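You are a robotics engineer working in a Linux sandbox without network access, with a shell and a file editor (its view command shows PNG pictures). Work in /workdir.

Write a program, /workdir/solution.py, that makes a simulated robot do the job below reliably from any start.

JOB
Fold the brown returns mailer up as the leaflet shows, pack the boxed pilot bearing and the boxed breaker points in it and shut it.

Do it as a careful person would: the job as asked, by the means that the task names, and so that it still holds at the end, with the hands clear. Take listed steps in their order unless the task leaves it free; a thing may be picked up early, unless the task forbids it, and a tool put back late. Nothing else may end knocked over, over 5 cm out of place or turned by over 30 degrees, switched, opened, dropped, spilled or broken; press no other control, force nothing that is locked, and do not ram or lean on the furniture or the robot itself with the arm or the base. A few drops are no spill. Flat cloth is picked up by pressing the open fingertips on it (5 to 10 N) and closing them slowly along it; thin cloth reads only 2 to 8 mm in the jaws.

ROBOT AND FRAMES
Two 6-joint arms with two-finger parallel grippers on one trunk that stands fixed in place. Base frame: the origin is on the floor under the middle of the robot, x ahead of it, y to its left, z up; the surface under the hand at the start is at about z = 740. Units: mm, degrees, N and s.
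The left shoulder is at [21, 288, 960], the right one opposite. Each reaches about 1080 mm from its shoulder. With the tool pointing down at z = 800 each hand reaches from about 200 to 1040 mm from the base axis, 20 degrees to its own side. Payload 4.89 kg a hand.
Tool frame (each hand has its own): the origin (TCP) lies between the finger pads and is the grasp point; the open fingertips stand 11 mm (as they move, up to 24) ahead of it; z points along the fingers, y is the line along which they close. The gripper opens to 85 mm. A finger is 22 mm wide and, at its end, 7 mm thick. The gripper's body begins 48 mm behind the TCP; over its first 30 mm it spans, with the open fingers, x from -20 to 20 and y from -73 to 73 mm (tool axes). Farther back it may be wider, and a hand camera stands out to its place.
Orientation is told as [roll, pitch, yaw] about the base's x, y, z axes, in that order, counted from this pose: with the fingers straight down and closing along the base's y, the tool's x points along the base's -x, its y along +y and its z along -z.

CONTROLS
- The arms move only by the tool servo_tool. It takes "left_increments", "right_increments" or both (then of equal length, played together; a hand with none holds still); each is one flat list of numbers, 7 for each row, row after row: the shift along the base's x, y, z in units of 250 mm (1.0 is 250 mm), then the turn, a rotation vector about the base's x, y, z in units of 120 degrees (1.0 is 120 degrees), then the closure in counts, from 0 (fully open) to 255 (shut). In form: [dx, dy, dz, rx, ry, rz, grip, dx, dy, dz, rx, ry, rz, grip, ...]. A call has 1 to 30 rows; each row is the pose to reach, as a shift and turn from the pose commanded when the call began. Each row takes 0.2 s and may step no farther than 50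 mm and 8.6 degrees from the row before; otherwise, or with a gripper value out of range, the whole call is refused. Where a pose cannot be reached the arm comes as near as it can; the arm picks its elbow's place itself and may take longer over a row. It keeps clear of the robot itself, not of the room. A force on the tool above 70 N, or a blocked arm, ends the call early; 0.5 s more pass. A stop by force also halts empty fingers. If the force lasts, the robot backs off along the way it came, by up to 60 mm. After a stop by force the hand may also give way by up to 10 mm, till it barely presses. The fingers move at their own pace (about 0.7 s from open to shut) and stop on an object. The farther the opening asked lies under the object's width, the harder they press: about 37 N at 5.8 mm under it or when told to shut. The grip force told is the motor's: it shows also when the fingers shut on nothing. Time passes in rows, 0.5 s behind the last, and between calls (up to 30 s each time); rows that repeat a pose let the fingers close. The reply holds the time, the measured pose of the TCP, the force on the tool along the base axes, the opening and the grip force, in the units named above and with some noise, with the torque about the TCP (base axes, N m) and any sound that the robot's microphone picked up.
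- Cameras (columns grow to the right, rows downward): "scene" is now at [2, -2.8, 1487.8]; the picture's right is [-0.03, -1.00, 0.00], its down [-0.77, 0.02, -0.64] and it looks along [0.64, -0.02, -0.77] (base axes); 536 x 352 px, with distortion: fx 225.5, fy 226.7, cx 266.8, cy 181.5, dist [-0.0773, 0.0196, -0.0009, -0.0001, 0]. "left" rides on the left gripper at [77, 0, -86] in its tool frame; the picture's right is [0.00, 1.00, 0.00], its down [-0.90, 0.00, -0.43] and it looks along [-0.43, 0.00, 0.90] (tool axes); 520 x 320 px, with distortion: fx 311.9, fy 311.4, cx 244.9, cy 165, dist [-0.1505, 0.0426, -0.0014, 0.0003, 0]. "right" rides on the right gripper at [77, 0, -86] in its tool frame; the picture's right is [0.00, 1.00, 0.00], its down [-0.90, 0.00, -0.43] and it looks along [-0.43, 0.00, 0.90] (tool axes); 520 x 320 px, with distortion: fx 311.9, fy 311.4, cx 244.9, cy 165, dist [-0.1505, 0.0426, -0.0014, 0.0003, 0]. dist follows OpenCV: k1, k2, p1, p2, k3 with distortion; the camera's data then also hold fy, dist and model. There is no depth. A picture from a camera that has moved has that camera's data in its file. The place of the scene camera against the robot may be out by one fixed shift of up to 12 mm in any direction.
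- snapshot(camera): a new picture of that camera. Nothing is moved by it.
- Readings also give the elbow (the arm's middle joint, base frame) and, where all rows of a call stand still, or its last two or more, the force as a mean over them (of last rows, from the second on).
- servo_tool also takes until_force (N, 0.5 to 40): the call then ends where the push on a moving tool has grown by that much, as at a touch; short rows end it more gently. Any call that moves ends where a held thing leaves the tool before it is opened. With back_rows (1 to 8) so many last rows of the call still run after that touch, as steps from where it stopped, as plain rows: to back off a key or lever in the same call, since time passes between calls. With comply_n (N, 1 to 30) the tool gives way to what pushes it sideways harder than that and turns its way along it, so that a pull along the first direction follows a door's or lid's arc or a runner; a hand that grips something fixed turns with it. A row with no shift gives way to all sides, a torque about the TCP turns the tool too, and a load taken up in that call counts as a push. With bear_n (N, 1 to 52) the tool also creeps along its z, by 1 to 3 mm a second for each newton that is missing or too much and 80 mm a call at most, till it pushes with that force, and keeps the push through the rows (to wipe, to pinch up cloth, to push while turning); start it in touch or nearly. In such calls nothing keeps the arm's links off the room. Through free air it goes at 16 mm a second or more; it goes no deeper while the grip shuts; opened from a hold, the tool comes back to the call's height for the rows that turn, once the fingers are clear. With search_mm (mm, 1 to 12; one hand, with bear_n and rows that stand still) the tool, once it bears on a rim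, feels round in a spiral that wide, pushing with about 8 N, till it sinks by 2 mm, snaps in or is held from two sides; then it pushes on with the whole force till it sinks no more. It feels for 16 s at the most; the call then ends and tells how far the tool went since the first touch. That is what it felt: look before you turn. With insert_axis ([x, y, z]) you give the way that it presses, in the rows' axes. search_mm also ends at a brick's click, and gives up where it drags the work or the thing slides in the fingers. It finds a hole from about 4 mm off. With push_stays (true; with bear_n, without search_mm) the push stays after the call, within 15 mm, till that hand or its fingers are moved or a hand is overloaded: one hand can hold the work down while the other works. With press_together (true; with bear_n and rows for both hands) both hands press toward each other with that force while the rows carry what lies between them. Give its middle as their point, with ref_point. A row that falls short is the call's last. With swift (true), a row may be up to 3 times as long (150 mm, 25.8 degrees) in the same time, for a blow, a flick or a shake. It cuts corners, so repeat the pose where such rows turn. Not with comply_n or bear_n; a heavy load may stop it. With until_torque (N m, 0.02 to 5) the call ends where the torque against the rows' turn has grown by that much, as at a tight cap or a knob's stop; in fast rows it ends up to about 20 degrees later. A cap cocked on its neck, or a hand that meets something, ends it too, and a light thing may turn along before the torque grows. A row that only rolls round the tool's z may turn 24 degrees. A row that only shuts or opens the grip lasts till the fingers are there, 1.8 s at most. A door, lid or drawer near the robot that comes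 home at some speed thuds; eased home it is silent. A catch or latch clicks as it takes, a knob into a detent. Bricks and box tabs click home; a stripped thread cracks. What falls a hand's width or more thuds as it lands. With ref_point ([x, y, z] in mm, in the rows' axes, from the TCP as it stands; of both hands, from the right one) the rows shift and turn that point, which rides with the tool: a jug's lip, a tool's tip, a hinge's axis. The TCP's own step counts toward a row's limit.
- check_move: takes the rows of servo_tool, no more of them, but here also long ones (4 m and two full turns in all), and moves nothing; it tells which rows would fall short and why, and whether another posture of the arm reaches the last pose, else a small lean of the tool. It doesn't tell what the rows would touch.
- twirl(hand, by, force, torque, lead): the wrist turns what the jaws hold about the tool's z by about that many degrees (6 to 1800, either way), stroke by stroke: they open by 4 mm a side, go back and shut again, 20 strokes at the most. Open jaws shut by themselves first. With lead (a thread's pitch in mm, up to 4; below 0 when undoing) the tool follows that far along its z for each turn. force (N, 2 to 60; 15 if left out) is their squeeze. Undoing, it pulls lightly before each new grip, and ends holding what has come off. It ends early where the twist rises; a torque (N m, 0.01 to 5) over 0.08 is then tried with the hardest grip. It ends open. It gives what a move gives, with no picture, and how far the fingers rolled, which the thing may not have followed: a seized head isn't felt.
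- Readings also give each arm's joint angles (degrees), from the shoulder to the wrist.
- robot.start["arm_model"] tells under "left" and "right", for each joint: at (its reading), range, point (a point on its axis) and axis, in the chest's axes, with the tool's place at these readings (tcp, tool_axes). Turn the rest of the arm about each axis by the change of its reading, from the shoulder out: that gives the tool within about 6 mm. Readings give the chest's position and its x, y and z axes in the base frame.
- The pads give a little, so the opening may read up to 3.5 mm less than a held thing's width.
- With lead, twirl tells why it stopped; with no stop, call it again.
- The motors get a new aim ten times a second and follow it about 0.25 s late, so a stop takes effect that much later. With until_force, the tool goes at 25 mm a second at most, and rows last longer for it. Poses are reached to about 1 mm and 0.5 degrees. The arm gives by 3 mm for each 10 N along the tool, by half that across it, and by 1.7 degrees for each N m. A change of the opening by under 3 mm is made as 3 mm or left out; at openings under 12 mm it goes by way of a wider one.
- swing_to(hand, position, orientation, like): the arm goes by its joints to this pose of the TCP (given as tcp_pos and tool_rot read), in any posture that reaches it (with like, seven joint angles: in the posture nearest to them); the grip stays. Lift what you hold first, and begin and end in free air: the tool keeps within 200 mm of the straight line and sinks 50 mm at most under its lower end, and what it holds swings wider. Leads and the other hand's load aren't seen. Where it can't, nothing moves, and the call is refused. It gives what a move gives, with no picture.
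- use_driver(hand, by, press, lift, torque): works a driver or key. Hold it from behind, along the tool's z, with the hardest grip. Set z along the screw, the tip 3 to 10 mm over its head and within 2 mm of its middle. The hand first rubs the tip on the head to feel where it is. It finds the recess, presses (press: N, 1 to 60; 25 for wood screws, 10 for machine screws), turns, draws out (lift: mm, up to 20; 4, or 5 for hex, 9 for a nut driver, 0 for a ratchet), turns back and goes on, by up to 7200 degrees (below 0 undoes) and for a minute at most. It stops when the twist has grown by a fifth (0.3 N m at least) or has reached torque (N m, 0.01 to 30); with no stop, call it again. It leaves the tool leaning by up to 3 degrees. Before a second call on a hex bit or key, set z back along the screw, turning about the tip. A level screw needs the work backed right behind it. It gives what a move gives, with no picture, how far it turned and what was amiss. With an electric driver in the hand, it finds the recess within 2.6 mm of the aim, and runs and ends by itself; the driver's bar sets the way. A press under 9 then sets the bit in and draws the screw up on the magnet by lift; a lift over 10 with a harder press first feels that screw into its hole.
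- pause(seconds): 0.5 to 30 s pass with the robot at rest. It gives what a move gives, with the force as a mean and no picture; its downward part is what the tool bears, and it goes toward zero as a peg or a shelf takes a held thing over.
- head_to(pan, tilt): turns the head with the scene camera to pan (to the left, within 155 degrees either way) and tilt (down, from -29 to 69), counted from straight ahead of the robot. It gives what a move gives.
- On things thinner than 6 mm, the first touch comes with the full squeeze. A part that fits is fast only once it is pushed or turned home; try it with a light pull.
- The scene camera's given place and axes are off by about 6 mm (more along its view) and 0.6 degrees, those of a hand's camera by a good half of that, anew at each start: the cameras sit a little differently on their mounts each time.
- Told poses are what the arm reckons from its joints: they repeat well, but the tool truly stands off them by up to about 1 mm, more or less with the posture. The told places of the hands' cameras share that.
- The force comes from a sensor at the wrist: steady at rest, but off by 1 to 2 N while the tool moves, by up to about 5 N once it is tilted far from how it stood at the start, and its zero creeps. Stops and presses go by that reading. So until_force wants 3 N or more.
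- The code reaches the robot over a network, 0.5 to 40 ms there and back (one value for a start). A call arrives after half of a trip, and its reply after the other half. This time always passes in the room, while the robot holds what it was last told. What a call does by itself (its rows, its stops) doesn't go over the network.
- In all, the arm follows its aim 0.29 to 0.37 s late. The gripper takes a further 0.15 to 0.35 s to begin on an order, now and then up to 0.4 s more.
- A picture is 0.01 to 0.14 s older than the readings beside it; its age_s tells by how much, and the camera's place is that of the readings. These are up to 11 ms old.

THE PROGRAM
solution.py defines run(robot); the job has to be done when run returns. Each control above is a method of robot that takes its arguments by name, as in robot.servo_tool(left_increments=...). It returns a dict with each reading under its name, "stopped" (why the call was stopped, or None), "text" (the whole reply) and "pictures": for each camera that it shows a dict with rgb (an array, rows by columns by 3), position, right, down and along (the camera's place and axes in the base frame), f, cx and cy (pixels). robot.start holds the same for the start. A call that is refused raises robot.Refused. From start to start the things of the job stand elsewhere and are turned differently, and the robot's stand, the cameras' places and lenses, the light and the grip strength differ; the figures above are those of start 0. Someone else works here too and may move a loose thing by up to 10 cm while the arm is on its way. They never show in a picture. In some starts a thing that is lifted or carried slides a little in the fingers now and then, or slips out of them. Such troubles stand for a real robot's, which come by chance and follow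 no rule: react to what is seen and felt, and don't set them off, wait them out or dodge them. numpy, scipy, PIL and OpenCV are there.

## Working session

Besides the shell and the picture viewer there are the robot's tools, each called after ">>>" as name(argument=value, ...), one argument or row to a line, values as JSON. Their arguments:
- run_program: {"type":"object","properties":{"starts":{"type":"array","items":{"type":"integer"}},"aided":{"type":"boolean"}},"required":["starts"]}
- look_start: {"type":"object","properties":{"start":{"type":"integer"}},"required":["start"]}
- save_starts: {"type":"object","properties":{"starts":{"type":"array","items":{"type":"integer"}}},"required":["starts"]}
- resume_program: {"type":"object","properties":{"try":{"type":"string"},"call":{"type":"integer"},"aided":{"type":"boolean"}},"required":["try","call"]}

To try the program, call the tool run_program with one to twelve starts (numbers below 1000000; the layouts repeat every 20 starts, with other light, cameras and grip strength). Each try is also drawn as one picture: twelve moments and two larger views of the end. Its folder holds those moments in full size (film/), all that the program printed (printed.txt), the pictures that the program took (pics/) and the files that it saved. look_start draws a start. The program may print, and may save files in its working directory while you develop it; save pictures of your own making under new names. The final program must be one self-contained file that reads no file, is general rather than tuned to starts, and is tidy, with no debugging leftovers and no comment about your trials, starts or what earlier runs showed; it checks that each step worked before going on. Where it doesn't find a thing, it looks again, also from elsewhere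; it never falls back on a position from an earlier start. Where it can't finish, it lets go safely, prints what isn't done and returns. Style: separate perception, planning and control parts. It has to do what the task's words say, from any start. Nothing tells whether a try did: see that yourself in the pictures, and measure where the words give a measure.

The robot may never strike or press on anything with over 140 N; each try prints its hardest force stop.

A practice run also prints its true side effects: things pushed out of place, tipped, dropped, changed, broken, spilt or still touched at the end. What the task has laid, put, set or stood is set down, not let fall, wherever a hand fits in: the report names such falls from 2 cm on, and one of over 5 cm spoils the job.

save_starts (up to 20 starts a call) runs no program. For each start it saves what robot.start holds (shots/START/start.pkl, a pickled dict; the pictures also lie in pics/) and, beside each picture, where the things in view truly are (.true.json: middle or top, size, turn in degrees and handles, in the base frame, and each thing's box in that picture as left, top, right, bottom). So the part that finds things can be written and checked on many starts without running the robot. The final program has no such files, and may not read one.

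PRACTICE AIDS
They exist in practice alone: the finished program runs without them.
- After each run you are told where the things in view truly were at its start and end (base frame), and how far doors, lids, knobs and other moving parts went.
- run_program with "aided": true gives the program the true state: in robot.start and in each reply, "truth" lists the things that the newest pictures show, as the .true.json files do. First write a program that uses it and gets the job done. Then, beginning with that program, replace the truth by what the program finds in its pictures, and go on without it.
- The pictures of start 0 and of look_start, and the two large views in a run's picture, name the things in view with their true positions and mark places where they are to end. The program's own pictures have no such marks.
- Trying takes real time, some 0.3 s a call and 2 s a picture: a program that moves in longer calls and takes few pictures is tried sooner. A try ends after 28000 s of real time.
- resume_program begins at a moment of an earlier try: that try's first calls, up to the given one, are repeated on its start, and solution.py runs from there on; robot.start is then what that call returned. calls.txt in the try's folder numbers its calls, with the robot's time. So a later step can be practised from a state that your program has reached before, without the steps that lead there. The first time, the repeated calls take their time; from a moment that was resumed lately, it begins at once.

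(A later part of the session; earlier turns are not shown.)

```bash
cd /workdir; cat src/c_plan.py src/d_control.py
```

```text
from a_geom import *  # dev
# ======================================================================================
# Planning: tool paths from the mailer's geometry
# ======================================================================================

SHUT = 0.0
PAD_HALF = 11.0
PAD_THICK = 7.0
LIFT_OPENING = 60.0
ITEM_TIP_HEIGHT = 5.5
CAMERA_PLACE = vec(77, 0, -86)
CAMERA_TILT = 25.5
FRONT_CORNER, REAR_CORNER = 125.0, 62.0


def view_pose(target, out, tilt, distance):
    """The open hand with its camera `distance` from the target, `tilt` off the vertical toward `out`."""
    axes = tool_axes(-EZ * cosd(tilt - CAMERA_TILT) - out * sind(tilt - CAMERA_TILT), out)
    return Pose(target + distance * (EZ * cosd(tilt) + out * sind(tilt)) - axes @ CAMERA_PLACE, axes, 85.0)


def survey_poses(mailer, hand):
    """Two views of the flat mailer, a quarter turn apart, from which a camera's mount can be told."""
    middle, out = mailer.frame.at(70, 0, 0), SIDES[hand] * EY
    return view_pose(middle + 140 * out, -EX, 25, 340), view_pose(middle * [1, 0.5, 1] + 40 * out, out, 33, 470)


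def peek_pose(mailer, hand):
    """Looking into the open box from above."""
    return view_pose(mailer.frame.at(0, 0, 20), mailer.frame.axes @ vec(-cosd(30), SIDES[hand] * sind(30), 0), 12, 350)


def watch_pose(mailer, hand, bearing=FRONT_CORNER):
    """Clear of the mailer in any state, and looking at it from a corner on the hand's own side."""
    out = mailer.frame.axes @ vec(cosd(bearing), SIDES[hand] * sind(bearing), 0)
    return view_pose(mailer.frame.at(10, SIDES[hand] * 15, 40), out, 42, 400)


# --------------------------------------------------------------------------------------
# Room on the table
# --------------------------------------------------------------------------------------


def stations(table):
    """How far ahead the mailer is to lie while flat, while its back wall is raised, and from then on."""
    flat = min(table.back - 285, max(560, table.front + 135))
    return flat, min(flat, max(540, table.front + 45)), max(570, table.front + 70)


def drag_path(mailer, x):
    """Places that take the flat mailer to the middle and turn it straight where it is farthest from the leaflet."""
    (x0, y0, _), yaw = mailer.frame.origin, mailer.frame.yaw
    shares = np.linspace(0, 1, 13)[1:]
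    legs = [(ramp(s, 0, 0.6), ramp(s, 0.3, 1)) if x < x0 else (ramp(s, 0.3, 1), ramp(s, 0, 0.6)) for s in shares]
    return [mailer.placed(x0 + (x - x0) * shift, y0 * (1 - shift), yaw * (1 - swing)) for shift, swing in legs]


def work_area(mailer, table):
    """For each grid cell, its distance from all that the mailer and the low hands will sweep over."""
    flat, near, work = stations(table)
    places = [mailer, *drag_path(mailer, flat), mailer.placed(near, 0, 0)]
    shapes = [m.panel(name).place(slab) for m in places for name, slab in SLABS.items()]
    shapes += [Box(Frame.flat(x, 0, TABLE, 0), size).corners for x, size in ((work, (90, 740, 1)), (work + 50, (400, 480, 1)))]
    free = np.ones(GRID.shape[:2], np.uint8)
    for corners in shapes:
        cv2.fillConvexPoly(free, cv2.convexHull(grid_cell(corners)[:, ::-1].astype(np.int32)), 0)
    return ndimage.distance_transform_edt(free) * CELL


def parking_spot(box, area, table, others):
    """The nearest free spot on the part's own side that lies well outside the work area."""
    good = (area > 60) & (table.room > 70) & (GRID[..., 0] < 800) & (GRID[..., 1] * box.frame.origin[1] > 0)
    for other in others:
        good &= np.linalg.norm(GRID - other.frame.origin, axis=-1) > 110
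    spots = GRID[good]
    return spots[np.linalg.norm(spots - box.frame.origin, axis=1).argmin()] if len(spots) else None


# --------------------------------------------------------------------------------------
# Poses on the mailer
# --------------------------------------------------------------------------------------


def drag_pose(mailer, hand, height):
    """The shut fingertips flat over the hand's own side flap."""
    s = SIDES[hand]
    return tip_pose(mailer.frame.at(0, s * 122, CARD + height), tool_axes(-EZ, s * mailer.frame.axes[:, 1]), SHUT)


def drag_stroke(mailer, x):
    """The first stretch of the drag path, and the longer one for the fingertips, which creep on the card."""

    def place(m):
        return vec(*m.frame.origin[:2], m.frame.yaw)

    stretch = [m for m in drag_path(mailer, x) if m.frame.near(mailer.frame, 110, 32)]
    return stretch[-1], [mailer.placed(*place(mailer) + 1.15 * (place(m) - place(mailer))) for m in stretch]


def grip_pose(panel, point, slant, opening, camera_side):
    """Jaws astride a panel with the fingertips at `point` of it (once they are shut).

    The fingers come from the panel's free edge, slanted toward its +y by `slant`;
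    the camera lies on the side of the panel's y that `camera_side` (+1 or -1) gives.
    """
    outward = panel.axes @ vec(cosd(slant), sind(slant), 0)
    across = panel.axes @ vec(-sind(slant), cosd(slant), 0)
    axes = tool_axes(-outward, camera_side * across)
    return tip_pose(panel.at(*point, 0), axes, SHUT).opened(opening)


def edge_pose(mailer, name, point, angle, camera_side):
    """The far pad of the open jaws against the edge of a flap that is raised by `angle`."""
    outward, along, up = mailer.folded({name: 0.0}).panel(name).axes.T
    lean = 4.0 + 0.5 * angle
    axes = tool_axes(-up * cosd(lean) - outward * sind(lean), camera_side * along)
    far = np.sign(axes[:, 1] @ outward) * LIFT_OPENING / 2
    return tip_pose(mailer.folded({name: angle}).panel(name).at(*point, -CARD / 2), axes, LIFT_OPENING, y=far)


@dataclass(frozen=True)
class EdgeLift:
    """Raising a flat flap by the friction of one pad on its edge."""

    outward: np.ndarray
    beside: Pose
    bite: Pose
    lift: list
    release: list


def edge_lift(mailer, name, length, along, camera_side, top, bite):
    def pose(radius, angle):
        return edge_pose(mailer, name, (radius, along), angle, camera_side)

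    rest = rest_angle(top)
    return EdgeLift(
        outward=mailer.folded({name: 0.0}).panel(name).axes[:, 0],
        beside=pose(length + 9, 0).moved(-1.0 * EZ),
        bite=pose(length - bite, 0).moved(-0.5 * EZ),
        lift=[pose(length - bite, angle) for angle in sweep(0, top, 5)],
        release=[pose(length - bite * ramp(a, rest, top), a) for a in sweep(top, rest, 8)] + [pose(length + 8, rest)],
    )


def pin_pose(mailer, hand, point):
    """Open fingers on the flat card, one behind the other, the hand leaning to its own side."""
    away = SIDES[hand] * mailer.frame.axes[:, 1]
    axes = tool_axes(-EZ * cosd(22) - away * sind(22), away)
    return tip_pose(mailer.frame.at(*point, CARD), axes, 85.0, x=PAD_HALF)


def front_grip(mailer, hand, angle, opening=SHUT, slant=25.0):
    s = SIDES[hand]
    return grip_pose(mailer.folded({"front": angle}).panel("front"), (36, -s * 32), -s * slant, opening, -s)


def back_ear_grip(mailer, hand, wall, ear, opening=SHUT):
    s = SIDES[hand]
    panel = mailer.folded({"back": wall, hand + " back ear": ear}).panel(hand + " back ear")
    return grip_pose(panel, (22, -s * 32), -s * 52, opening, s)


def overfold_grip(mailer, hand, wall):
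    """The ear grip while the back wall is folded past upright; near the floor the ear bends backward."""
    return back_ear_grip(mailer, hand, wall, -np.interp(wall, (135, 143.5, 148.5, 155, 160, 170), (0, 13, 24, 34, 41, 56)))


def side_axes(mailer, side, lean, swing=0.0):
    """The hand leaning out to one side and swung toward the lid, its camera toward the front."""
    forward, left, up = mailer.frame.axes.T
    away = SIDES[side] * left * cosd(swing) + forward * sind(swing)
    return tool_axes(-up * cosd(lean) - away * sind(lean), -forward)


def touch_pose(point, normal, axes):
    """The shut fingertips, in line with `point`, just touching a face that looks along `normal`."""
    reach = PAD_HALF * abs(axes[:, 0] @ normal) + PAD_THICK * abs(axes[:, 1] @ normal)
    return tip_pose(point + reach * normal, axes, SHUT)


def ear_pose(mailer, side, wall, angle):
    """The shut fingertips low on the outer face of an ear that is folded by `angle`."""
    end = 1 if wall == "back" else -1
    name = f"{side} {wall} ear"
    panel = mailer.folded({name: angle}).panel(name)
    point = panel.at(32, -SIDES[side] * end * 12, -CARD / 2)
    point[2] = max(point[2], mailer.frame.origin[2] + 15)
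    lean = np.interp(angle, (40, 130), (55, 40))
    swing = np.interp(angle, (-40, 30, 140), (30, 5, -30) if wall == "back" else (-30, -5, 20))
    return touch_pose(point, -panel.axes[:, 2], side_axes(mailer, side, lean, swing))


def ear_push(mailer, side, wall):
    """Poses that come down behind an ear, fold it nearly flat and leave it."""
    push = [ear_pose(mailer, side, wall, a) for a in np.linspace(-48 if wall == "back" else -20, 172, 18)]
    leave = [ear_pose(mailer, side, wall, a) for a in np.linspace(150, 62, 5)]
    return [push[0].backed(60)] + push, leave + [leave[-1].backed(60)]


def wall_nudge(mailer, side):
    """Poses that set the back wall upright from behind."""
    axes = side_axes(mailer, side, 60, 30)

    def pose(angle):
        panel = mailer.folded({"back": angle}).panel("back")
        return touch_pose(panel.at(42, SIDES[side] * 68, -CARD / 2), -panel.axes[:, 2], axes)

    return [pose(55).backed(70), pose(55), pose(97), pose(75), pose(75).backed(70)]


def side_pose(mailer, side, y, z, lean, opening=SHUT):
    """The tip of the inner finger at (y, z) from a side wall's crease; the jaws close across that wall."""
    s = SIDES[side]
    axes = side_axes(mailer, side, lean)
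    return tip_pose(mailer.frame.at(-5, s * (HALF_WIDTH + y), z), axes, opening, y=-s * opening / 2)


def tipped(mailer, side, angle):
    """The mailer rolled about the far edge of its floor, so that `side` comes off the table."""
    frame, s = mailer.frame, SIDES[side]
    edge, roll = frame.at(0, -s * HALF_WIDTH, 0), turn(frame.axes[:, 0], s * angle)
    return Mailer(Frame(edge + roll @ (frame.origin - edge), roll @ frame.axes), mailer.angles)


@dataclass(frozen=True)
class SideRoll:
    """Raising a side flap, rolling it over the ears and squeezing it into a double wall."""

    beside: list
    under: list
    start: list
    over: list
    astride: list
    squeeze: list
    leave: list


def side_roll(mailer, side):
    def pose(y, z, lean=0.0, opening=SHUT):
        return side_pose(mailer, side, y, z, lean, opening)

    def raising(angle):
        lean = np.interp(angle, (20, 90), (50, 25))
        return pose(112 * cosd(angle) + 8 * sind(angle), 1.5 + 112 * sind(angle) - 8 * cosd(angle), lean)

    def bending(angle):
        lean = np.interp(angle, (0, 75), (25, 0))
        return pose(-3 - 38 * sind(angle) + 8 * cosd(angle), 64.5 + 38 * cosd(angle) + 8 * sind(angle), lean)

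    astride = [(-36, 76, 10, 66), (-36, 70, 20, 60), (-36, 66, 20, 50), (-36, 50, 12, 44), (-34, 32, 0, 38)]
    astride += [(-25.5, 32, 0, 28), (-25.5, 13, 0, 28)]
    return SideRoll(
        beside=[pose(170, 80, 50), pose(150, 9, 50)],
        under=[pose(112, 9, 50)],
        start=[raising(25)],
        over=[raising(a) for a in sweep(25, 90, 7)] + [bending(a) for a in sweep(0, 75, 10)],
        astride=[pose(-36, 80, 0, w) for w in (*sweep(0, 66, 8), 66, 66)] + [pose(*values) for values in astride],
        squeeze=[pose(2.0 - w, 13, 0, w) for w in (24, 20, 16, 12)] + [pose(-8.4, 13, 0, 10).opened(SHUT)],
        leave=[pose(-15.4, 13, 0, 24)] * 3 + [pose(-15.4, 84, 0, 24)],
    )


def rim_pose(mailer, side, along=0.0):
    """The shut fingertips on top of a double wall."""
    return side_pose(mailer, side, -WALL_TOP / 2, WALL + CARD, 0).moved(along * mailer.frame.axes[:, 0])


def side_grip(mailer, hand, opening=SHUT):
    """Jaws astride the hand's own double wall, leaning to the front, clear of the wing."""
    forward, _, up = mailer.frame.axes.T
    axes = tool_axes(-up * cosd(25) + forward * sind(25), -forward)
    return tip_pose(mailer.frame.at(-14, SIDES[hand] * (HALF_WIDTH - WALL_TOP / 2), 43), axes, 10.0).opened(opening)


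def tuck_grip(mailer, hand, lid, tuck, opening=SHUT):
    """Jaws on the tuck flap, from its free edge."""
    return grip_pose(mailer.folded({"lid": lid, "tuck": tuck}).panel("tuck"), (24, 0), 0, opening, SIDES[hand])


def wing_pose(mailer, side, angle):
    """The shut fingertips on the outer face of a wing that is folded by `angle`."""
    name = side + " wing"
    panel = mailer.folded({name: angle}).panel(name)
    swing = np.interp(angle, (-30, 30, 130), (25, 0, -26))
    return touch_pose(panel.at(38, -SIDES[side] * 58, -CARD / 2), -panel.axes[:, 2], side_axes(mailer, side, 58, swing))


def wing_push(mailer, side, top=180.0):
    """Poses that come in behind a wing, fold it flat onto the lid and leave it."""
    push = [wing_pose(mailer, side, a) for a in np.linspace(-25, top, 18)]
    leave = [wing_pose(mailer, side, a) for a in np.linspace(160, 66, 5)]
    return [push[0].backed(50)] + push, leave + [leave[-1].backed(50)]


def ridge_pose(mailer, hand, lid, tuck, lean, opening, reach=None):
    """Open jaws over the ridge between lid and tuck flap, leaning to the front by `lean`.

    The rear fingertip lies on the lid, `reach` from the ridge, or else where the other one meets the flap.
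    """
    forward, left, up = mailer.frame.axes.T
    axes = tool_axes(-up * cosd(lean) + forward * sind(lean), SIDES[hand] * left)
    rear, front = lid - lean, lean + 180.0 - lid - tuck
    if reach is None:
        across = opening - CARD / 2 * (1 / cosd(rear) + 1 / cosd(front))
        reach = across / (sind(rear) / cosd(rear) + sind(front) / cosd(front)) / cosd(rear)
    panel = mailer.folded({"back": 90.0, "lid": lid}).panel("lid")
    spot = panel.at(LID - reach, -SIDES[hand] * 30, -CARD / 2)
    return tip_pose(spot, axes, opening, y=np.sign(axes[:, 1] @ forward) * opening / 2)


def rim_pin(mailer, hand):
    """The shut fingertips on the outer edge of the hand's own double wall, leaning out of the lid's way."""
    s = SIDES[hand]
    _, left, up = mailer.frame.axes.T
    axes = tool_axes(-up * cosd(28) - s * left * sind(28), s * left)
    return tip_pose(mailer.frame.at(-10, s * (HALF_WIDTH + CARD / 2), WALL + CARD), axes, SHUT, x=-4.0)


@dataclass(frozen=True)
class LidPath:
    """Taking the ridge between the jaws, steering the tuck flap behind the front wall and pressing the lid home."""

    catch: list
    steer: list
    home: list


def lid_path(mailer, hand, extra=0.0):
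    """`extra` folds the tuck flap farther in while it passes the rim."""
    catch = [(-14, 58, -30, 85, 25), (15, 58, -30, 85, 25), (32, 58, -30, 85, 25), (34, 58, -22, 70), (39, 80, -10, 62)]
    steer = [(44, 102, 4, 55), (49, 116, 13, 47), (54, 118, 18, 43), (59, 118, 22, 40), (65, 114, 26, 36)]
    steer = [(lid, tuck + extra, lean, opening - extra / 3) for lid, tuck, lean, opening in steer]
    home = [(70, 100, 24, 60, 28), (80, 95, 12, 60, 28), (88, 90, 5, 60, 28), (93, 90, 5, 60, 28), (96, 90, 5, 60, 28)]
    return LidPath(*[[ridge_pose(mailer, hand, *values) for values in course] for course in (catch, steer, home)])


# --------------------------------------------------------------------------------------
# Poses on the parts
# --------------------------------------------------------------------------------------


def part_grip(box, hand):
    """Open jaws astride a part's width, the camera as nearly toward the robot as its shape allows."""
    length, width, _ = box.size
    best = 180 - SIDES[hand] * 15
    heading = best + wrap(box.frame.yaw - best, 90 if length == width else 180)
    axes = tool_axes(-EZ, vec(cosd(heading), sind(heading), 0))
    return tip_pose(vec(*box.frame.origin[:2], TABLE + ITEM_TIP_HEIGHT), axes, width).opened(min(width + 30, 85.0))


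def part_rest(mailer, side, width):
    """A held part on its lower edge in the half of the box across from `side`, to which the hand leans."""
    s = SIDES[side]
    offset, tilt = np.interp(width, (36, 52), (40, 26)), np.interp(width, (36, 52), (20, 14))
    edge = mailer.frame.at(0, -s * (offset - width / 2), CARD)
    return tip_pose(edge, side_axes(mailer, side, tilt), width, y=s * width / 2).backed(ITEM_TIP_HEIGHT).opened(SHUT)
from a_geom import *  # dev
# ======================================================================================
# Control: the two hands
# ======================================================================================


class Trouble(Exception):
    """A step did not go as planned."""


def expect(condition, complaint):
    if not condition:
        raise Trouble(complaint)


def rotation_between(a, b):
    """The turn from one pose to another, in degrees; the wrist cannot swing the camera round the far side."""
    short = Rotation.from_matrix(b.axes @ a.axes.T).as_rotvec(degrees=True)
    angle = np.linalg.norm(short)
    if angle > 130 and (turn(short, angle / 2) @ a.axes)[0, 0] > 0:
        return short * (1 - 360 / angle)
    return short


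def blend(a, b, share):
    return Pose(
        a.position + (b.position - a.position) * share,
        Rotation.from_rotvec(rotation_between(a, b) * share, degrees=True).as_matrix() @ a.axes,
        a.opening + (b.opening - a.opening) * share,
    )


def strides(a, b, step, twist):
    """How many strides of `step` millimetres and `twist` degrees it takes from one pose to another."""
    return max(np.linalg.norm(b.position - a.position) / step, np.linalg.norm(rotation_between(a, b)) / twist)


class Hands:
    """Plays tool paths.  `pose` is where each hand is meant to be, `aim` what the robot was last told."""

    ROWS_PER_CALL = 30

    def __init__(self, robot):
        self.robot = robot
        self.reading = robot.start
        self.pose = {hand: self.measured(hand) for hand in SIDES}
        self.aim = dict(self.pose)
        self.clicks = 0

    def measured(self, hand):
        axes = Rotation.from_euler("xyz", self.reading[hand + "_tool_rot"], degrees=True).as_matrix() @ TOOL_DOWN
        return Pose(vec(*self.reading[hand + "_tcp_pos"]), axes, min(85.0, self.width(hand)))

    def width(self, hand):
        return float(self.reading[hand + "_grip_width"])

    def force(self, hand):
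        return vec(*self.reading[hand + "_wrist_force"])

    def move(self, paths, step=45.0, twist=8.0, settle=0, **options):
        """Take each hand through its poses, in step with the other; False if a touch ended the move."""
        rows = self._rows(paths, step, twist)
        rows += rows[-1:] * settle
        interruptions = 0
        while rows:
            batch = list(takewhile(self._short_turn, rows[: self.ROWS_PER_CALL]))
            stopped = self._play(batch, options)
            if not stopped:
                rows = rows[len(batch) :]
            elif "left the tool" in stopped and interruptions < 4:
                # Flaps that spring about between the jaws count as lost; real losses show in the checks.
                interruptions += 1
                done = int(re.search(r"row (\d+)", stopped).group(1)) - 1
                rest = rows[max(done, 0) :]
                rows = self._rows({hand: [row[hand] for row in rest] for hand in paths}, step, twist)
            elif "until_force" in options and "force" in stopped:
                return False
            else:
                raise Trouble(f"a move was cut short ({stopped})")
        return True

    def _rows(self, paths, step, twist):
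        rows, last = [], {hand: self.pose[hand] for hand in paths}
        for index in range(max(len(path) for path in paths.values())):
            goal = {hand: path[min(index, len(path) - 1)] for hand, path in paths.items()}
            count = int(np.ceil(max(1, *[strides(last[hand], goal[hand], step, twist) for hand in paths])))
            rows += [{h: blend(last[h], goal[h], (k + 1) / count) for h in paths} for k in range(count)]
            last = goal
        return rows

    def _play(self, rows, options):
        moving = list(rows[0])
        held = {hand: self.pose[hand] for hand in SIDES if hand not in moving and self.aim[hand] is not self.pose[hand]}
        rows = [{**held, **row} for row in rows]
        increments = {hand + "_increments": self._increments(hand, [row[hand] for row in rows]) for hand in rows[0]}
        self.reading = self.robot.servo_tool(**increments, **options)
        self.pose.update(rows[-1])
        self.aim.update(rows[-1])
        self.clicks += "click" in str(self.reading.get("heard"))
        stopped = self.reading["stopped"]
        astray = any(np.linalg.norm(self.measured(hand).position - self.pose[hand].position) > 24 for hand in moving)
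        short = astray or "out of reach" in self.reading["text"]
        if stopped or short: log("  !!", stopped if stopped and ("left the tool" in stopped or "as was asked" in stopped) else self.reading["text"][:900])  # dev
        else: lag(self)  # dev
        heard(self.reading)  # dev
        if stopped or short:
            for hand in SIDES if stopped else moving:
                self.aim[hand] = self.measured(hand).opened(self.pose[hand].opening)
            self.pose.update({hand: self.aim[hand] for hand in moving})
        return stopped or ("out of reach" if short else None)

    def _short_turn(self, row):
        return all(np.linalg.norm(rotation_between(self.aim[hand], pose)) < 170 for hand, pose in row.items())

    def _increments(self, hand, poses):
        start, numbers = self.aim[hand], []
        for pose in poses:
            rotation = Rotation.from_matrix(pose.axes @ start.axes.T).as_rotvec(degrees=True)
            closure = int(round(np.clip(255 * (1 - pose.opening / 85.0), 0, 255)))
            numbers += [*map(float, (pose.position - start.position) / 250), *map(float, rotation / 120), closure]
        return numbers

    def go(self, hand, *poses, **options):
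        return self.move({hand: list(poses)}, **options)

    def jaws(self, opening, *hands):
        self.move({hand: [self.pose[hand].opened(opening)] for hand in hands}, settle=1)

    def wait(self, seconds):
        """Hold still: a crease takes its set with time."""
        self.reading = self.robot.pause(seconds=seconds)

    def feel(self, hand, pose, force):
        """Go slowly toward a pose until the hand meets something; True if it got there."""
        return self.go(hand, pose, step=5.0, until_force=force)

    def enter(self, hand, pose):
        """Go to a pose among things, through what should be free air."""
        expect(self.feel(hand, pose, 7.0), "something was in the way")
```

```bash
cd /workdir; head -300 src/e_job.py
```

```text
from c_plan import *  # dev
# ======================================================================================
# The job, step by step
# ======================================================================================

ATTEMPTS = 4
EDGE_STIFFNESS = 1.4  # N for each mm that a pad bites on a flap's edge


class Job:
    """The state of the job and its steps.

    `mailer` is the mailer as last seen.  `holder` is the hand on its front wall, which grips it as at `held`.
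    `cargo` gives, for a hand that carries a part, the pose in which it took the part and the part's width.
    """

    def __init__(self, robot):
        self.hands = Hands(robot)
        self.eyes = Eyes(robot, self.hands)
        self.mailer = Mailer(Frame.flat(600, 0, TABLE, 0))
        self.springy = set()
        self.holder = self.held = self.table = None
        self.boxes, self.cargo, self.packed_from = {}, {}, None
        self.failures = 0

    def steps(self):
        return [
            ("find the mailer and the parts", self.survey),
            ("make room", self.make_room),
            ("raise the front wall", self.raise_front),
            ("raise the back wall", self.raise_back),
            ("fold the left ears in", lambda: self.fold_ears("left")),
            ("fold the right ears in", lambda: self.fold_ears("right")),
            ("roll the right side in", lambda: self.roll_side("right")),
            ("roll the left side in", lambda: self.roll_side("left")),
            *[(f"pack the {part.name}", lambda part=part: self.pack(part)) for part in PARTS],
            ("fold the right wing in", lambda: self.fold_wing("right")),
            ("fold the left wing in", lambda: self.fold_wing("left")),
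            ("tuck the lid in", self.shut_lid),
        ]

    def run(self):
        steps = self.steps()
        for index, (name, step) in enumerate(steps):
            if checkpoint(self, index, name): continue  # dev
            if not self.attempt(name, step):
                self.withdraw("left", "right")
                print("Not done:", "; ".join(name for name, _ in steps[index:]))
                return
        print("The mailer is folded, packed and shut.")

    def attempt(self, name, step):
        for self.failures in range(ATTEMPTS):
            try:
                if self.failures and self.table:
                    self.look(*self.free)
                step()
                return True
            except (Trouble, self.hands.robot.Refused) as trouble:
                print(f"Could not {name}: {trouble}")
                st(self, 'TROUBLE %s' % trouble)  # dev
                self.withdraw(*self.free)
        return False

    @property
    def free(self):
        return [hand for hand in SIDES if hand != self.holder]

    # ---- looking -----------------------------------------------------------------------

    def look(self, *cameras, unsure=None):
        """Bring the mailer up to date from the scene camera and these; `unsure` lists angles to try for creases."""
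        pictures = self.eyes.take("scene", *cameras)
        found = locate_mailer(self.mailer, pictures, sorted(self.springy))
        if found is None:
            self.withdraw(*self.free)
            pictures = self.eyes.take("scene", *self.free)
            found = locate_mailer(self.mailer, pictures, sorted(self.springy), shift=204.0, swing=90.0)
            self.mailer = found or self.mailer
            raise Trouble("the mailer had to be sought")
        for name, angles in (unsure or {}).items():
            found = scan_crease(found, name, angles, pictures)
        self.mailer = fit_creases(found, pictures, sorted(self.springy)) if unsure else found
        seen(self, pictures)  # dev
        return pictures

    def watch(self, *hands, unsure=None, bearing=FRONT_CORNER):
        self.hands.move({hand: [watch_pose(self.mailer, hand, bearing)] for hand in hands}, settle=1)
        return self.look(*hands, unsure=unsure)

    def note(self, angles, springy=True):
        """Record where creases should now stand, and whether they are free to spring about."""
        self.mailer = self.mailer.folded(angles)
        self.springy = self.springy | set(angles) if springy else self.springy - set(angles)

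    def seek(self, part, pictures):
        for picture in pictures:
            box = find_part(part, picture, self.mailer)
            if box:
                seen_part(part, box, picture)  # dev
                return box
        return None

    def find(self, part):
        """Find a part on the table: with the scene camera, or else from over either side."""
        box = self.seek(part, self.eyes.take("scene"))
        for x, distance in ((640, 470), (720, 420), (540, 420)):
            if box is None:
                views = {h: [view_pose(vec(x, s * 340, TABLE), -EX, 25, distance)] for h, s in SIDES.items()}
                self.hands.move(views, settle=1)
                box = self.seek(part, self.eyes.take("left", "right", "scene"))
        expect(box, f"the {part.name} is not to be seen")
        return box

    # ---- holding -----------------------------------------------------------------------

    def gripping(self, hand, thickness=CARD):
        return abs(self.hands.width(hand) - thickness) < 1.5 + 0.05 * thickness

    def hold(self, hand, angle):
        """Have this hand hold the front wall at `angle`, taking it over from the other one if need be."""
        hands = self.hands
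        if self.holder and not self.gripping(self.holder):
            self.let_go()
        if self.holder == OTHER[hand]:
            self.bend_front(85)
            grip = front_grip(self.mailer, hand, 85, 30)
            hands.go(hand, grip.backed(60).moved(30 * EZ), grip.backed(45))
            hands.enter(hand, grip)
            hands.jaws(SHUT, hand)
            expect(self.gripping(hand), "the front wall was missed")
            self.let_go()
            self.take_front(hand, 85)
        elif self.holder is None:
            self.watch("left", "right", unsure={"front": range(20, 96, 5)} if "front" in self.springy else None)
            self.grip_front(hand, np.clip(self.mailer.angle("front") + 12, 50, 90))
        self.bend_front(angle)

    def grip_front(self, hand, angle):
        grip = front_grip(self.mailer, hand, angle, 50)
        self.hands.go(hand, grip.backed(40).moved(30 * EZ), grip.backed(40))
        self.hands.enter(hand, grip)
        self.hands.jaws(SHUT, hand)
        expect(self.gripping(hand), "the front wall was missed")
        self.take_front(hand, angle)

    def take_front(self, hand, angle):
        self.holder, self.held = hand, self.mailer
        self.note({"front": angle}, springy=False)
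        st(self, 'holding')  # dev

    def bend_front(self, angle):
        if abs(angle - self.mailer.angle("front")) > 1:
            angles = sweep(self.mailer.angle("front"), angle, 7)
            self.hands.go(self.holder, *[front_grip(self.held, self.holder, a) for a in angles])
            self.note({"front": angle}, springy=False)

    def carry(self, x):
        """Slide the mailer by its front wall to lie straight, `x` ahead of the robot."""
        goal = self.mailer.placed(x, 0, 0)
        if not self.mailer.frame.near(goal.frame, 10, 3):
            grip = self.mailer.frame.local(self.held.frame.origin)
            self.held = goal.placed(*goal.frame.place(grip)[:2], self.held.frame.yaw - self.mailer.frame.yaw)
            self.mailer = goal
            self.hands.go(self.holder, front_grip(self.held, self.holder, goal.angle("front")), step=12, twist=4)
            expect(self.gripping(self.holder), "the front wall slipped out")

    def let_go(self):
        if self.holder:
            hand, self.holder = self.holder, None
            self.hands.jaws(26, hand)
            self.hands.go(hand, self.hands.pose[hand].backed(65))
            if all(self.mailer.angle(side + " inner") < 80 for side in SIDES):
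                self.note({"front": 45})

    def withdraw(self, *hands):
        """Open these hands and take them straight back and up, whatever they were doing."""
        for hand in hands:
            try:
                if hand == self.holder:
                    self.let_go()
                if hand in self.cargo:
                    self.put_back(hand)
                pose = self.hands.pose[hand]
                if pose.position[2] < TABLE + 260:
                    pose = pose.opened(min(85.0, self.hands.width(hand) + 14))
                    self.hands.go(hand, pose, pose, pose.backed(30), step=10)
                    pose = pose.backed(80)
                    self.hands.go(hand, pose, pose.moved(max(0, TABLE + 260 - pose.position[2]) * EZ))
                self.hands.go(hand, watch_pose(self.mailer, hand))
            except (Trouble, self.hands.robot.Refused) as trouble:
                print(f"The {hand} hand was held up: {trouble}")

    # ---- getting ready -----------------------------------------------------------------

    def survey(self):
        """Find the flat mailer, and calibrate the cameras on it."""
        self.eyes.mounts.update({camera: np.zeros(6) for camera in CAMERAS})
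        self.eyes.table = None
        first = self.eyes.take("scene")
        before = locate_mailer(search_mailer(self.mailer, first, 240.0, 180.0), first)
        expect(before, "the mailer is not to be seen")
        self.mailer, pictures = before, []
        for views in zip(*[survey_poses(before, hand) for hand in SIDES]):
            self.hands.move({hand: [view] for hand, view in zip(SIDES, views)}, settle=2)
            pictures += self.eyes.take(*SIDES)
        scene = self.eyes.take("scene")
        expect(fit_mailer(before, scene).frame.near(before.frame, 4, 1.5), "the mailer was moved")
        rough = locate_mailer(before, pictures, shift=36.0, swing=6.0)
        expect(rough, "the mailer is not to be seen")
        self.mailer = calibrate(rough, before, pictures + scene)
        seen(self, pictures + scene); log('      mounts', {k: v.round(1).tolist() for k, v in self.eyes.mounts.items()})  # dev
        expect(all(agreement(self.mailer, [picture]) > 0.6 for picture in pictures + scene), "the views do not agree")
        self.table = self.eyes.table = map_table(scene[0], self.mailer)
        self.boxes = {part: self.seek(part, scene + pictures) or self.find(part) for part in PARTS}
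        log('      table', self.table.front, self.table.back, stations(self.table))  # dev

    def make_room(self):
        """Set any part that lies in the way of the folding aside."""
        for part in PARTS:
            area = work_area(self.mailer, self.table)
            if area[tuple(grid_cell(self.boxes[part].frame.origin))] < 45:
                others = [box for other, box in self.boxes.items() if other is not part]
                spot = parking_spot(self.boxes[part], area, self.table, others)
                expect(spot is not None, "there is no room")
                hand, box = self.pick(part)
                down = self.hands.pose[hand].moved(spot - box.frame.origin * [1, 1, 0] - TABLE * EZ)
                self.hands.go(hand, self.hands.pose[hand].moved(18 * EZ), down.moved(18 * EZ), step=20)
                self.set_down(hand, down, 16)
                self.hands.go(hand, self.hands.pose[hand].backed(130), settle=1)
                self.boxes[part] = self.seek(part, self.eyes.take(hand)) or self.find(part)
                expect(area[tuple(grid_cell(self.boxes[part].frame.origin))] >= 45, f"the {part.name} is still in the way")

    def straighten(self):
        """Slide the flat mailer under two fingertips to where it is folded."""
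        hands, x = self.hands, stations(self.table)[0]
        for _ in range(7):
            aimed = self.mailer
            hands.move({hand: [drag_pose(aimed, hand, 80)] for hand in SIDES}, settle=1)
            self.look("left", "right")
            if self.mailer.frame.near(aimed.placed(x, 0, 0).frame, 15, 5):
                return
            if self.mailer.frame.near(aimed.frame, 30, 15):
                hands.move({hand: [drag_pose(self.mailer, hand, 8)] for hand in SIDES})
                hands.move({hand: [drag_pose(self.mailer, hand, -7)] for hand in SIDES}, step=6, settle=1)
                st(self, 'pressed')  # dev
                pressed = self.mailer
                self.look("left", "right")
                if self.mailer.frame.near(pressed.frame, 15, 8):
                    self.mailer, stroke = drag_stroke(pressed, x)
                    hands.move({hand: [drag_pose(m, hand, -7) for m in stroke] for hand in SIDES}, step=14, settle=1)
                    st(self, 'dragged')  # dev
                hands.move({hand: [hands.pose[hand].backed(30)] for hand in SIDES})
        raise Trouble("the mailer does not come straight")

    # ---- folding -----------------------------------------------------------------------

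    def lift_edge(self, hand, lift, push):
        """Press a pad against a flat flap's edge with `push` newtons, and raise the flap by it."""
        hands, deeper = self.hands, 0.0
        hands.go(hand, lift.beside.moved(20 * EZ))
        hands.go(hand, lift.beside, step=8, settle=2)
        idle = hands.force(hand)
        hands.go(hand, lift.bite, step=5, settle=2)
        for _ in range(3):
            missing = push - (hands.force(hand) - idle) @ lift.outward
            st(self, 'bite %.1f' % missing)  # dev
            if abs(missing) < 1.5:
                break
            deeper = np.clip(deeper + missing / EDGE_STIFFNESS, -4.0, 7.0)
            hands.go(hand, lift.bite.moved(-deeper * lift.outward), step=5, settle=2)
        hands.go(hand, *[pose.moved(-deeper * lift.outward) for pose in lift.lift], step=9)
        st(self, 'lifted')  # dev
        hands.go(hand, *[pose.moved(-deeper * lift.outward) for pose in lift.release], step=12)

    def raise_front(self):
        hands = self.hands

        def plan():
            return edge_lift(self.mailer, "front", WALL, 30, 1, 80, 8)

        self.straighten()
        aimed = self.mailer
        pin = pin_pose(aimed, "left", (5, 20))
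        hands.move({"left": [pin.moved(60 * EZ), pin.moved(8 * EZ)], "right": [plan().beside.moved(110 * EZ)]})
        hands.go("left", pin.moved(-15 * EZ), step=8, settle=2)
        self.look("right", unsure={"front": range(0, 61, 5)} if "front" in self.springy else None)
        expect(self.mailer.frame.near(aimed.frame, 12, 5), "the mailer was moved")
        if self.mailer.angle("front") < 25:
            self.lift_edge("right", plan(), 12.0 + 2 * self.failures)
            self.note({"front": 35})
            hands.go("right", hands.pose["right"].backed(8))
        self.grip_front("right", 48)
        hands.go("left", pin.moved(30 * EZ), pin.backed(130))
        self.bend_front(80)

    def raise_back(self):
        """Raise the back wall by its ear, and fold it so far over that it springs back to upright."""
        hands, ear = self.hands, "left back ear"
        if "back" in self.springy:
```

```bash
cd /workdir; tail -n +301 src/e_job.py; cat dev/devlib.py
```

```text
            self.let_go()
            self.watch("left", "right", unsure={"back": range(0, 100, 5)})
        if self.mailer.angle("back") < 30:
            self.lift_back()
        else:
            grip = back_ear_grip(self.mailer, "left", self.mailer.angle("back"), self.mailer.angle(ear), 30)
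            hands.go("left", grip.backed(60).moved(vec(0, 40, 60)), grip.backed(50))
            hands.enter("left", grip)
            hands.jaws(SHUT, "left")
            expect(self.gripping("left"), "the back ear was missed")
        mailer = self.mailer
        hands.go("left", *[overfold_grip(mailer, "left", a) for a in sweep(mailer.angle("back"), 140, 5)])
        hands.go("left", *[overfold_grip(mailer, "left", a) for a in sweep(140, 164, 2)])
        hands.wait(8)
        st(self, 'over')  # dev
        hands.go("left", *[overfold_grip(mailer, "left", a) for a in sweep(164, 96, 5)])
        hands.jaws(30, "left")
        hands.go("left", hands.pose["left"].backed(60), hands.pose["left"].backed(60).moved(vec(0, 40, 110)))
        self.note({"back": 93, "front": 37, ear: -8, "right back ear": -28, "lid": 0})
        self.watch("left", "right")
        expect(self.mailer.angle("back") > 88, "the back wall leans backward")

    def lift_back(self):
        """Lift the left back ear off the table, grip it and raise the back wall by it."""
        hands, ear = self.hands, "left back ear"

        def plan():
            return edge_lift(self.mailer, ear, EAR, -25, 1, 75, 9)

        self.hold("right", 80)
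        self.carry(stations(self.table)[1])
        hands.go("left", plan().beside.moved(110 * EZ), settle=1)
        self.look("left", unsure={ear: range(0, 61, 5)} if ear in self.springy else None)
        if self.mailer.angle(ear) < 25:
            self.lift_edge("left", plan(), 9.5 + 1.5 * self.failures)
            self.note({ear: 35})
        mailer = self.mailer
        closing = [back_ear_grip(mailer, "left", 0, angle, opening) for angle, opening in ((52, 40), (56, 26), (60, 10))]
        hands.go("left", hands.pose["left"].backed(15), closing[0].backed(45))
        hands.go("left", closing[0].backed(15), closing[1].backed(6), closing[2], step=8)
        hands.jaws(SHUT, "left")
        st(self, 'ear grip')  # dev
        expect(self.gripping("left"), "the back ear was missed")
        hands.go("left", *[back_ear_grip(mailer, "left", a, 60 * (1 - ramp(a, 10, 90))) for a in sweep(0, 96, 6)])
        st(self, 'wall up')  # dev
        self.note({"back": 96, ear: 0})
        self.bend_front(60)
        self.let_go()
        hands.go("right", hands.pose["right"].moved(vec(0, -130, 30)), watch_pose(mailer, "right"))
        expect(self.gripping("left"), "the back ear slipped out")

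    def fold_ears(self, side):
        hands = self.hands
        self.hold(OTHER[side], 75)
        self.carry(stations(self.table)[2])
        self.watch(side)
        for wall in ("back", "front"):
            push, leave = ear_push(self.mailer, side, wall)
            hands.go(side, push[0].moved(vec(0, SIDES[side] * 40, 40)), push[0])
            hands.go(side, *push[1:], step=14, settle=6)
            st(self, wall + ' ear')  # dev
            hands.go(side, *leave, step=25)
            self.note({f"{side} {wall} ear": 86}, springy=False)
        nudge = wall_nudge(self.mailer, side)
        hands.go(side, nudge[0].moved(vec(0, SIDES[side] * 30, 30)), *nudge[:2])
        hands.go(side, nudge[2], step=8, settle=1)
        hands.go(side, *nudge[3:], step=20)
        self.note({"back": 92})
        hands.go(side, hands.pose[side].moved(vec(0, SIDES[side] * 20, 90)))
        pictures = self.watch(side, bearing=REAR_CORNER)
        for ear in (side + " back ear", side + " front ear"):
            expect(scan_crease(self.mailer, ear, (20, 0, -25), pictures).angle(ear) > 50, f"the {ear} sticks out")

    def roll_side(self, side):
        hands, holder = self.hands, OTHER[side]
        locked = self.mailer.angle(holder + " inner") > 80
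        wall, tip = (90, 7) if locked else (60, 10)
        if self.holder != holder:
            self.hold(holder, 90)
            self.watch(side)
        roll = side_roll(self.mailer, side)
        hands.move({holder: [front_grip(tipped(self.held, side, tip), holder, wall)], side: roll.beside}, step=30)
        hands.go(side, *roll.under, step=15)
        st(self, 'under')  # dev
        hands.move({holder: [front_grip(self.held, holder, max(wall, 80))], side: roll.start}, step=10)
        hands.move({holder: [front_grip(self.held, holder, 90)], side: roll.over})
        self.note({"front": 90}, springy=False)
        st(self, 'over')  # dev
        hands.go(side, *roll.astride, step=6, twist=5)
        st(self, 'astride')  # dev
        clicks = hands.clicks
        hands.go(side, *roll.squeeze, settle=4)
        st(self, 'squeezed')  # dev
        doubled = self.gripping(side, 9.4)
        rim = rim_pose(self.mailer, side)
        hands.go(side, *roll.leave, rim.moved(14 * EZ), settle=2)
        expect(doubled, "the side did not fold double")
        hands.go(side, rim.moved(-11 * EZ), step=4, settle=2)
        st(self, 'rim')  # dev
        hands.go(side, rim.moved(70 * EZ))
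        expect(hands.clicks > clicks, "the tabs did not click home")
        walls = ("front", "back", *[f"{side} {name}" for name in ("front ear", "back ear", "outer", "top", "inner")])
        self.note(dict.fromkeys(walls, 90), springy=False)
        hands.go(side, rim.moved(vec(-40, SIDES[side] * 50, 130)))

    # ---- packing -----------------------------------------------------------------------

    def close_in(self, part, hand):
        """Bring the open jaws just over a part, following it if it is moved; returns its place."""
        hands, box = self.hands, self.boxes[part]
        for _ in range(5):
            hover = part_grip(box, hand).opened(85.0).backed(120)
            high = max(0.0, hands.pose[hand].position[2] - hover.position[2])
            hands.go(hand, hover.moved(min(high, 140) * EZ), hover, settle=1)
            aimed, box = box, self.seek(part, self.eyes.take(hand))
            if box is None:
                hands.go(hand, hover.backed(140))
                box = self.find(part)
            elif box.frame.near(aimed.frame, 25, 360):
                hands.go(hand, part_grip(box, hand).backed(box.size[2] + 12), settle=1)
                close = self.seek(part, self.eyes.take(hand))
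                if close and close.frame.near(box.frame, 7, 12, 90):
                    return box
        raise Trouble(f"the {part.name} does not stay in view")

    def pick(self, part):
        """Grip a part where it lies, with the hand on its side; returns that hand and the part's place."""
        hands, hand = self.hands, "left" if self.boxes[part].frame.origin[1] > 0 else "right"
        self.boxes[part] = box = self.close_in(part, hand)
        hands.enter(hand, part_grip(box, hand))
        hands.jaws(SHUT, hand)
        st(self, 'picked')  # dev
        expect(self.gripping(hand, box.size[1] - 1), f"the {part.name} was missed")
        self.cargo[hand] = hands.pose[hand], box.size[1]
        return hand, box

    def carrying(self, hand):
        return self.gripping(hand, self.cargo[hand][1] - 1)

    def set_down(self, hand, pose, play):
        """Lower the carried part to `pose`, or till it bears, and open the jaws by `play`."""
        hands = self.hands
        expect(self.carrying(hand), "the part slipped out")
        hands.feel(hand, pose, 5.0)
        st(self, 'down')  # dev
        hands.go(hand, hands.pose[hand].opened(self.cargo.pop(hand)[1] + play), settle=3)
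        hands.go(hand, hands.pose[hand].backed(25), step=12)

    def put_back(self, hand):
        """Return the carried part, if it is still in the jaws, to where it was taken from."""
        if self.carrying(hand):
            pose, taken = self.hands.pose[hand], self.cargo[hand][0]
            high = pose.backed(max(0.0, TABLE + 130 - pose.position[2]))
            self.hands.go(hand, high, taken.backed(high.position[2] - taken.position[2]), taken.backed(25), step=25)
            self.set_down(hand, taken, 16)
        self.cargo.pop(hand, None)

    def pack(self, part):
        hands = self.hands
        self.let_go()
        self.watch("left", "right")
        self.boxes[part] = self.find(part)
        if self.mailer.outside(self.boxes[part].frame.origin) > 0:
            hand = self.put_in(part)
        else:
            hand = "left"
            st(self, 'TROUBLE found inside')  # dev
        hands.go(hand, peek_pose(self.mailer, hand), settle=1)
        box = self.seek(part, self.look(hand)[::-1])
        expect(box and self.mailer.outside(box.frame.origin) < -15, f"the {part.name} is not in the box")
        self.boxes[part] = box
        hands.go(hand, watch_pose(self.mailer, hand))

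    def put_in(self, part):
        hands = self.hands
        hand, box = self.pick(part)
        side, width = OTHER.get(self.packed_from, hand), box.size[1]
        rest = part_rest(self.mailer, side, width)
        gate = Pose(self.mailer.frame.at(-25, SIDES[hand] * 230, 115), rest.axes, SHUT)
        hands.go(hand, hands.pose[hand].backed(60), gate, step=30, settle=1)
        expect(self.carrying(hand), "the part slipped out")
        self.look(OTHER[hand])
        rest = part_rest(self.mailer, side, width)
        hands.go(hand, rest.backed(95).moved(-20 * self.mailer.frame.axes[:, 0]), rest.backed(82), step=30)
        hands.enter(hand, rest.backed(37))
        self.set_down(hand, rest, 7)
        hands.go(hand, rest.opened(width + 7).backed(110), step=15)
        self.packed_from = side
        hands.go(hand, hands.pose[hand].moved(vec(-40, 0, 40)))
        return hand

    # ---- shutting ----------------------------------------------------------------------

    def fold_wing(self, side):
        hands, holder, wing = self.hands, OTHER[side], side + " wing"
        grip = side_grip(self.mailer, holder, 30)
        hands.go(holder, grip.backed(60).moved(30 * EZ), grip.backed(45))
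        hands.enter(holder, grip)
        hands.jaws(SHUT, holder)
        expect(self.gripping(holder, 9.4), "the side wall was missed")
        push, leave = wing_push(self.mailer, side)
        hands.go(side, push[0].moved(vec(-60, SIDES[side] * 50, 60)), push[0])
        hands.go(side, *push[1:], step=14, settle=1)
        st(self, 'wing')  # dev
        hands.go(side, *leave, step=25)
        self.note({wing: 86})
        hands.jaws(28, holder)
        hands.move({holder: [hands.pose[holder].backed(70)], side: [hands.pose[side].moved(vec(-40, 0, 40))]})
        pictures = self.watch("left", "right")
        expect(scan_crease(self.mailer, wing, (30, 0), pictures).angle(wing) > 50, f"the {wing} sticks out")

    def steer_tuck(self, poses):
        """Lower the pinched ridge; False, and back at the first pose, if the tuck flap lands on the rim."""
        for index, pose in enumerate(poses):
            self.hands.go("left", pose, step=8, twist=4, settle=1)
            st(self, 'steer')  # dev
            if np.linalg.norm(self.hands.force("left")) > 12:
                self.hands.go("left", *poses[index::-1], step=8, twist=4)
                return False
        return True

    def shut_lid(self):
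        hands, mailer = self.hands, self.mailer
        pin, grip = rim_pin(mailer, "right"), tuck_grip(mailer, "left", 0, 0, 36)
        hands.move({"right": [pin.backed(110), pin.backed(60), pin.moved(15 * EZ)], "left": [grip.backed(110), grip.backed(60)]})
        hands.move({"right": [pin.moved(-19 * EZ)], "left": [grip]}, step=10, settle=1)
        hands.jaws(SHUT, "left")
        st(self, 'pinned')  # dev
        expect(self.gripping("left") and hands.force("right")[2] > 15, "the tuck flap was missed")
        hands.go("left", *[tuck_grip(mailer, "left", -40 * a / 112, a) for a in sweep(0, 112, 10)])
        st(self, 'tuck')  # dev
        hands.go("left", *[tuck_grip(mailer, "left", -40 + 45 * s, 112 - 57 * s) for s in sweep(0, 1, 0.15)])
        hands.jaws(40, "left")
        hands.go("left", hands.pose["left"].backed(55))
        self.note({"tuck": 55, "lid": -2})
        path = lid_path(mailer, "left")
        hands.go("left", hands.pose["left"].moved(70 * EZ), path.catch[0].moved(85 * EZ), path.catch[0].moved(30 * EZ))
        hands.go("left", path.catch[0], step=10)
        hands.go("left", *path.catch[1:], step=4, twist=3, settle=1)
        st(self, 'caught')  # dev
        expect(any(self.steer_tuck(lid_path(mailer, "left", extra).steer) for extra in (0, 8, 14)), "the tuck flap is stuck")
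        for pose in path.home:
            hands.go("left", pose, step=8, twist=4, settle=1)
            st(self, 'home')  # dev
            if np.linalg.norm(hands.force("left")) > 25:
                break
        hands.wait(6)
        hands.go("left", hands.pose["left"].moved(15 * EZ), step=4)
        hands.move({"left": [hands.pose["left"].moved(80 * EZ)], "right": [pin.moved(10 * EZ), pin.backed(80)]})
        self.note(dict.fromkeys(("lid", "tuck", "left wing", "right wing"), 90), springy=False)
        self.watch("left", "right", unsure={"lid": range(0, 86, 5)}, bearing=REAR_CORNER)
        expect(self.mailer.angle("lid") > 84, "the lid did not stay shut")


def run(robot):
    robot = Counted(robot)  # dev
    Job(robot).run()
import pickle, base64
def log(*a):
    with open('log.txt', 'a') as f: f.write(' '.join(map(str, a)) + '\n')
TN = {'inner wall': 'inner', 'wall top': 'top', 'outer wall': 'outer', 'lid wing': 'wing', 'front wall': 'front', 'back wall': 'back', 'tuck flap': 'tuck', 'brown returns mailer ': ''}
TRUE = {}; SHOWN = {}; RESUME = None; STOP = 99; CALLS = [0]; NOW = {}; SHOT = []
def absorb(r):
    NOW.clear(); NOW['t'] = r.get('time_s', 0)
    for t in r.get('truth') or []:
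        n = t['name']
        if 'now' in t:
            for a, b in TN.items(): n = n.replace(a, b)
            TRUE[n] = t['now']
        elif 'centre' in t: TRUE['@' + n] = t
class Counted:
    def __init__(s, r): s.r = r; s.start = r.start; s.Refused = r.Refused; absorb(r.start)
    def __getattr__(s, k):
        def call(**a):
            CALLS[0] += 1; out = getattr(s.r, k)(**a); absorb(out)
            if k == 'snapshot': SHOT.append((a['camera'], out))
            return out
        return call
def sh(n): return n.replace('left ', 'L').replace('right ', 'R').replace('front ear', 'fe').replace('back ear', 'be')
def st(J, tag):
    L = J.hands.reading; t = TRUE.get('@brown returns mailer')
    ch = {k: v for k, v in sorted(TRUE.items()) if k[0] != '@' and abs(v - SHOWN.get(k, 0)) >= 2.5}; SHOWN.update(ch)
    f = lambda h: '%s%s w%.1f' % (h[0].upper(), str(np.round(L[h + '_wrist_force']).astype(int).tolist()).replace(' ', ''), L[h + '_grip_width'])
    log('  %-9s t%.0f' % (tag, L['time_s']), f('left'), f('right'), *['%s=%.0f' % (sh(k), v) for k, v in ch.items()], '| %.0f %.0f %.0f y%.0f t%.0f' % (*t['centre'], t['yaw'] + 90, t['tilt']) if t else '')
def seen(J, pictures):
    m = J.mailer; t = TRUE.get('@brown returns mailer'); f = m.frame; SEEN = globals().setdefault('SEEN', [0]); SEEN[0] += 1
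    e = 'err %+.1f %+.1f %+.1f' % (*(f.origin - t['centre'])[:2], wrap(f.yaw - t['yaw'] - 90)) if t else ''
    log('  seen%d t%.0f %.0f %.0f y%.1f' % (SEEN[0], NOW['t'], *f.origin[:2], f.yaw), e, *['%s=%.0f/%.0f' % (sh(k), m.angle(k), TRUE.get(k, 0)) for k in sorted(J.springy)])
    pickle.dump({'mailer': (f.origin, f.yaw, m.angles), 'springy': J.springy, 'mounts': J.eyes.mounts, 'tint': J.eyes.table_tint, 'true': TRUE, 'shots': [(c, r['pictures'][c]) for c, r in SHOT[-len(pictures):]], 'tools': {h: flat(J.hands.measured(h)) for h in SIDES}}, open('seen%02d.pkl' % SEEN[0], 'wb'))
def seen_part(part, box, picture):
    t = TRUE.get('@' + part.name); f = box.frame
    log('  %s by %s %.0f %.0f y%.0f' % (part.colour, picture.camera, *f.origin[:2], f.yaw), box.size if box.size != part.stances[0] else '', 'err %+.1f %+.1f %+.0f' % (*(f.origin - t['centre'])[:2], wrap(f.yaw - t['yaw'], 90 if part is BEARING else 180)) if t else '')
def flat(o):
    if hasattr(o, '__dataclass_fields__'): return ('@', type(o).__name__, {k: flat(getattr(o, k)) for k in o.__dataclass_fields__})
    if isinstance(o, dict): return ('@', 'dict', [(flat(k), flat(v)) for k, v in o.items()])
    return o
def full(o):
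    if isinstance(o, tuple) and len(o) == 3 and isinstance(o[0], str) and o[0] == '@':
        if o[1] == 'dict': return {full(k): full(v) for k, v in o[2]}
        o = globals()[o[1]](**{k: full(v) for k, v in o[2].items()})
        return next(p for p in PARTS if p == o) if isinstance(o, Part) else o
    return o
def checkpoint(J, index, name):
    if RESUME:
        S = pickle.loads(base64.b64decode(RESUME))
        if index < S['index']: return True
        if index == S['index']:
            vars(J).update(full(S['job'])); J.hands.pose = full(S['pose']); J.hands.aim = dict(J.hands.pose); J.eyes.mounts.update(S['mounts']); J.eyes.table_tint = S['tint']; J.eyes.table = J.table; CALLS[0] = S['calls']
    if index >= STOP: return True
    log('== %d %s (call %d)' % (index, name, CALLS[0]))
    pickle.dump({'index': index, 'calls': CALLS[0], 'job': flat({k: v for k, v in vars(J).items() if k not in ('hands', 'eyes')}), 'pose': flat(J.hands.pose), 'mounts': J.eyes.mounts, 'tint': J.eyes.table_tint}, open('state%02d.pkl' % index, 'wb'))
def heard(r):
    if r.get('heard'): log('  ** t=%.1f' % r['time_s'], r['heard'])

def _pr(*a): log('PRINT', *a); __import__('builtins').print(*a)
print = _pr
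def lag(H):
    for h in SIDES:
        m = H.measured(h); d = np.linalg.norm(m.position - H.aim[h].position); a = np.linalg.norm(rotation_between(m, H.aim[h]))
        if np.linalg.norm(H.force(h)) < 4 and (d > 2.5 or a > 1.5): log('  lag', h, 't%.0f %.1f mm %.1f deg' % (H.reading['time_s'], d, a))
```

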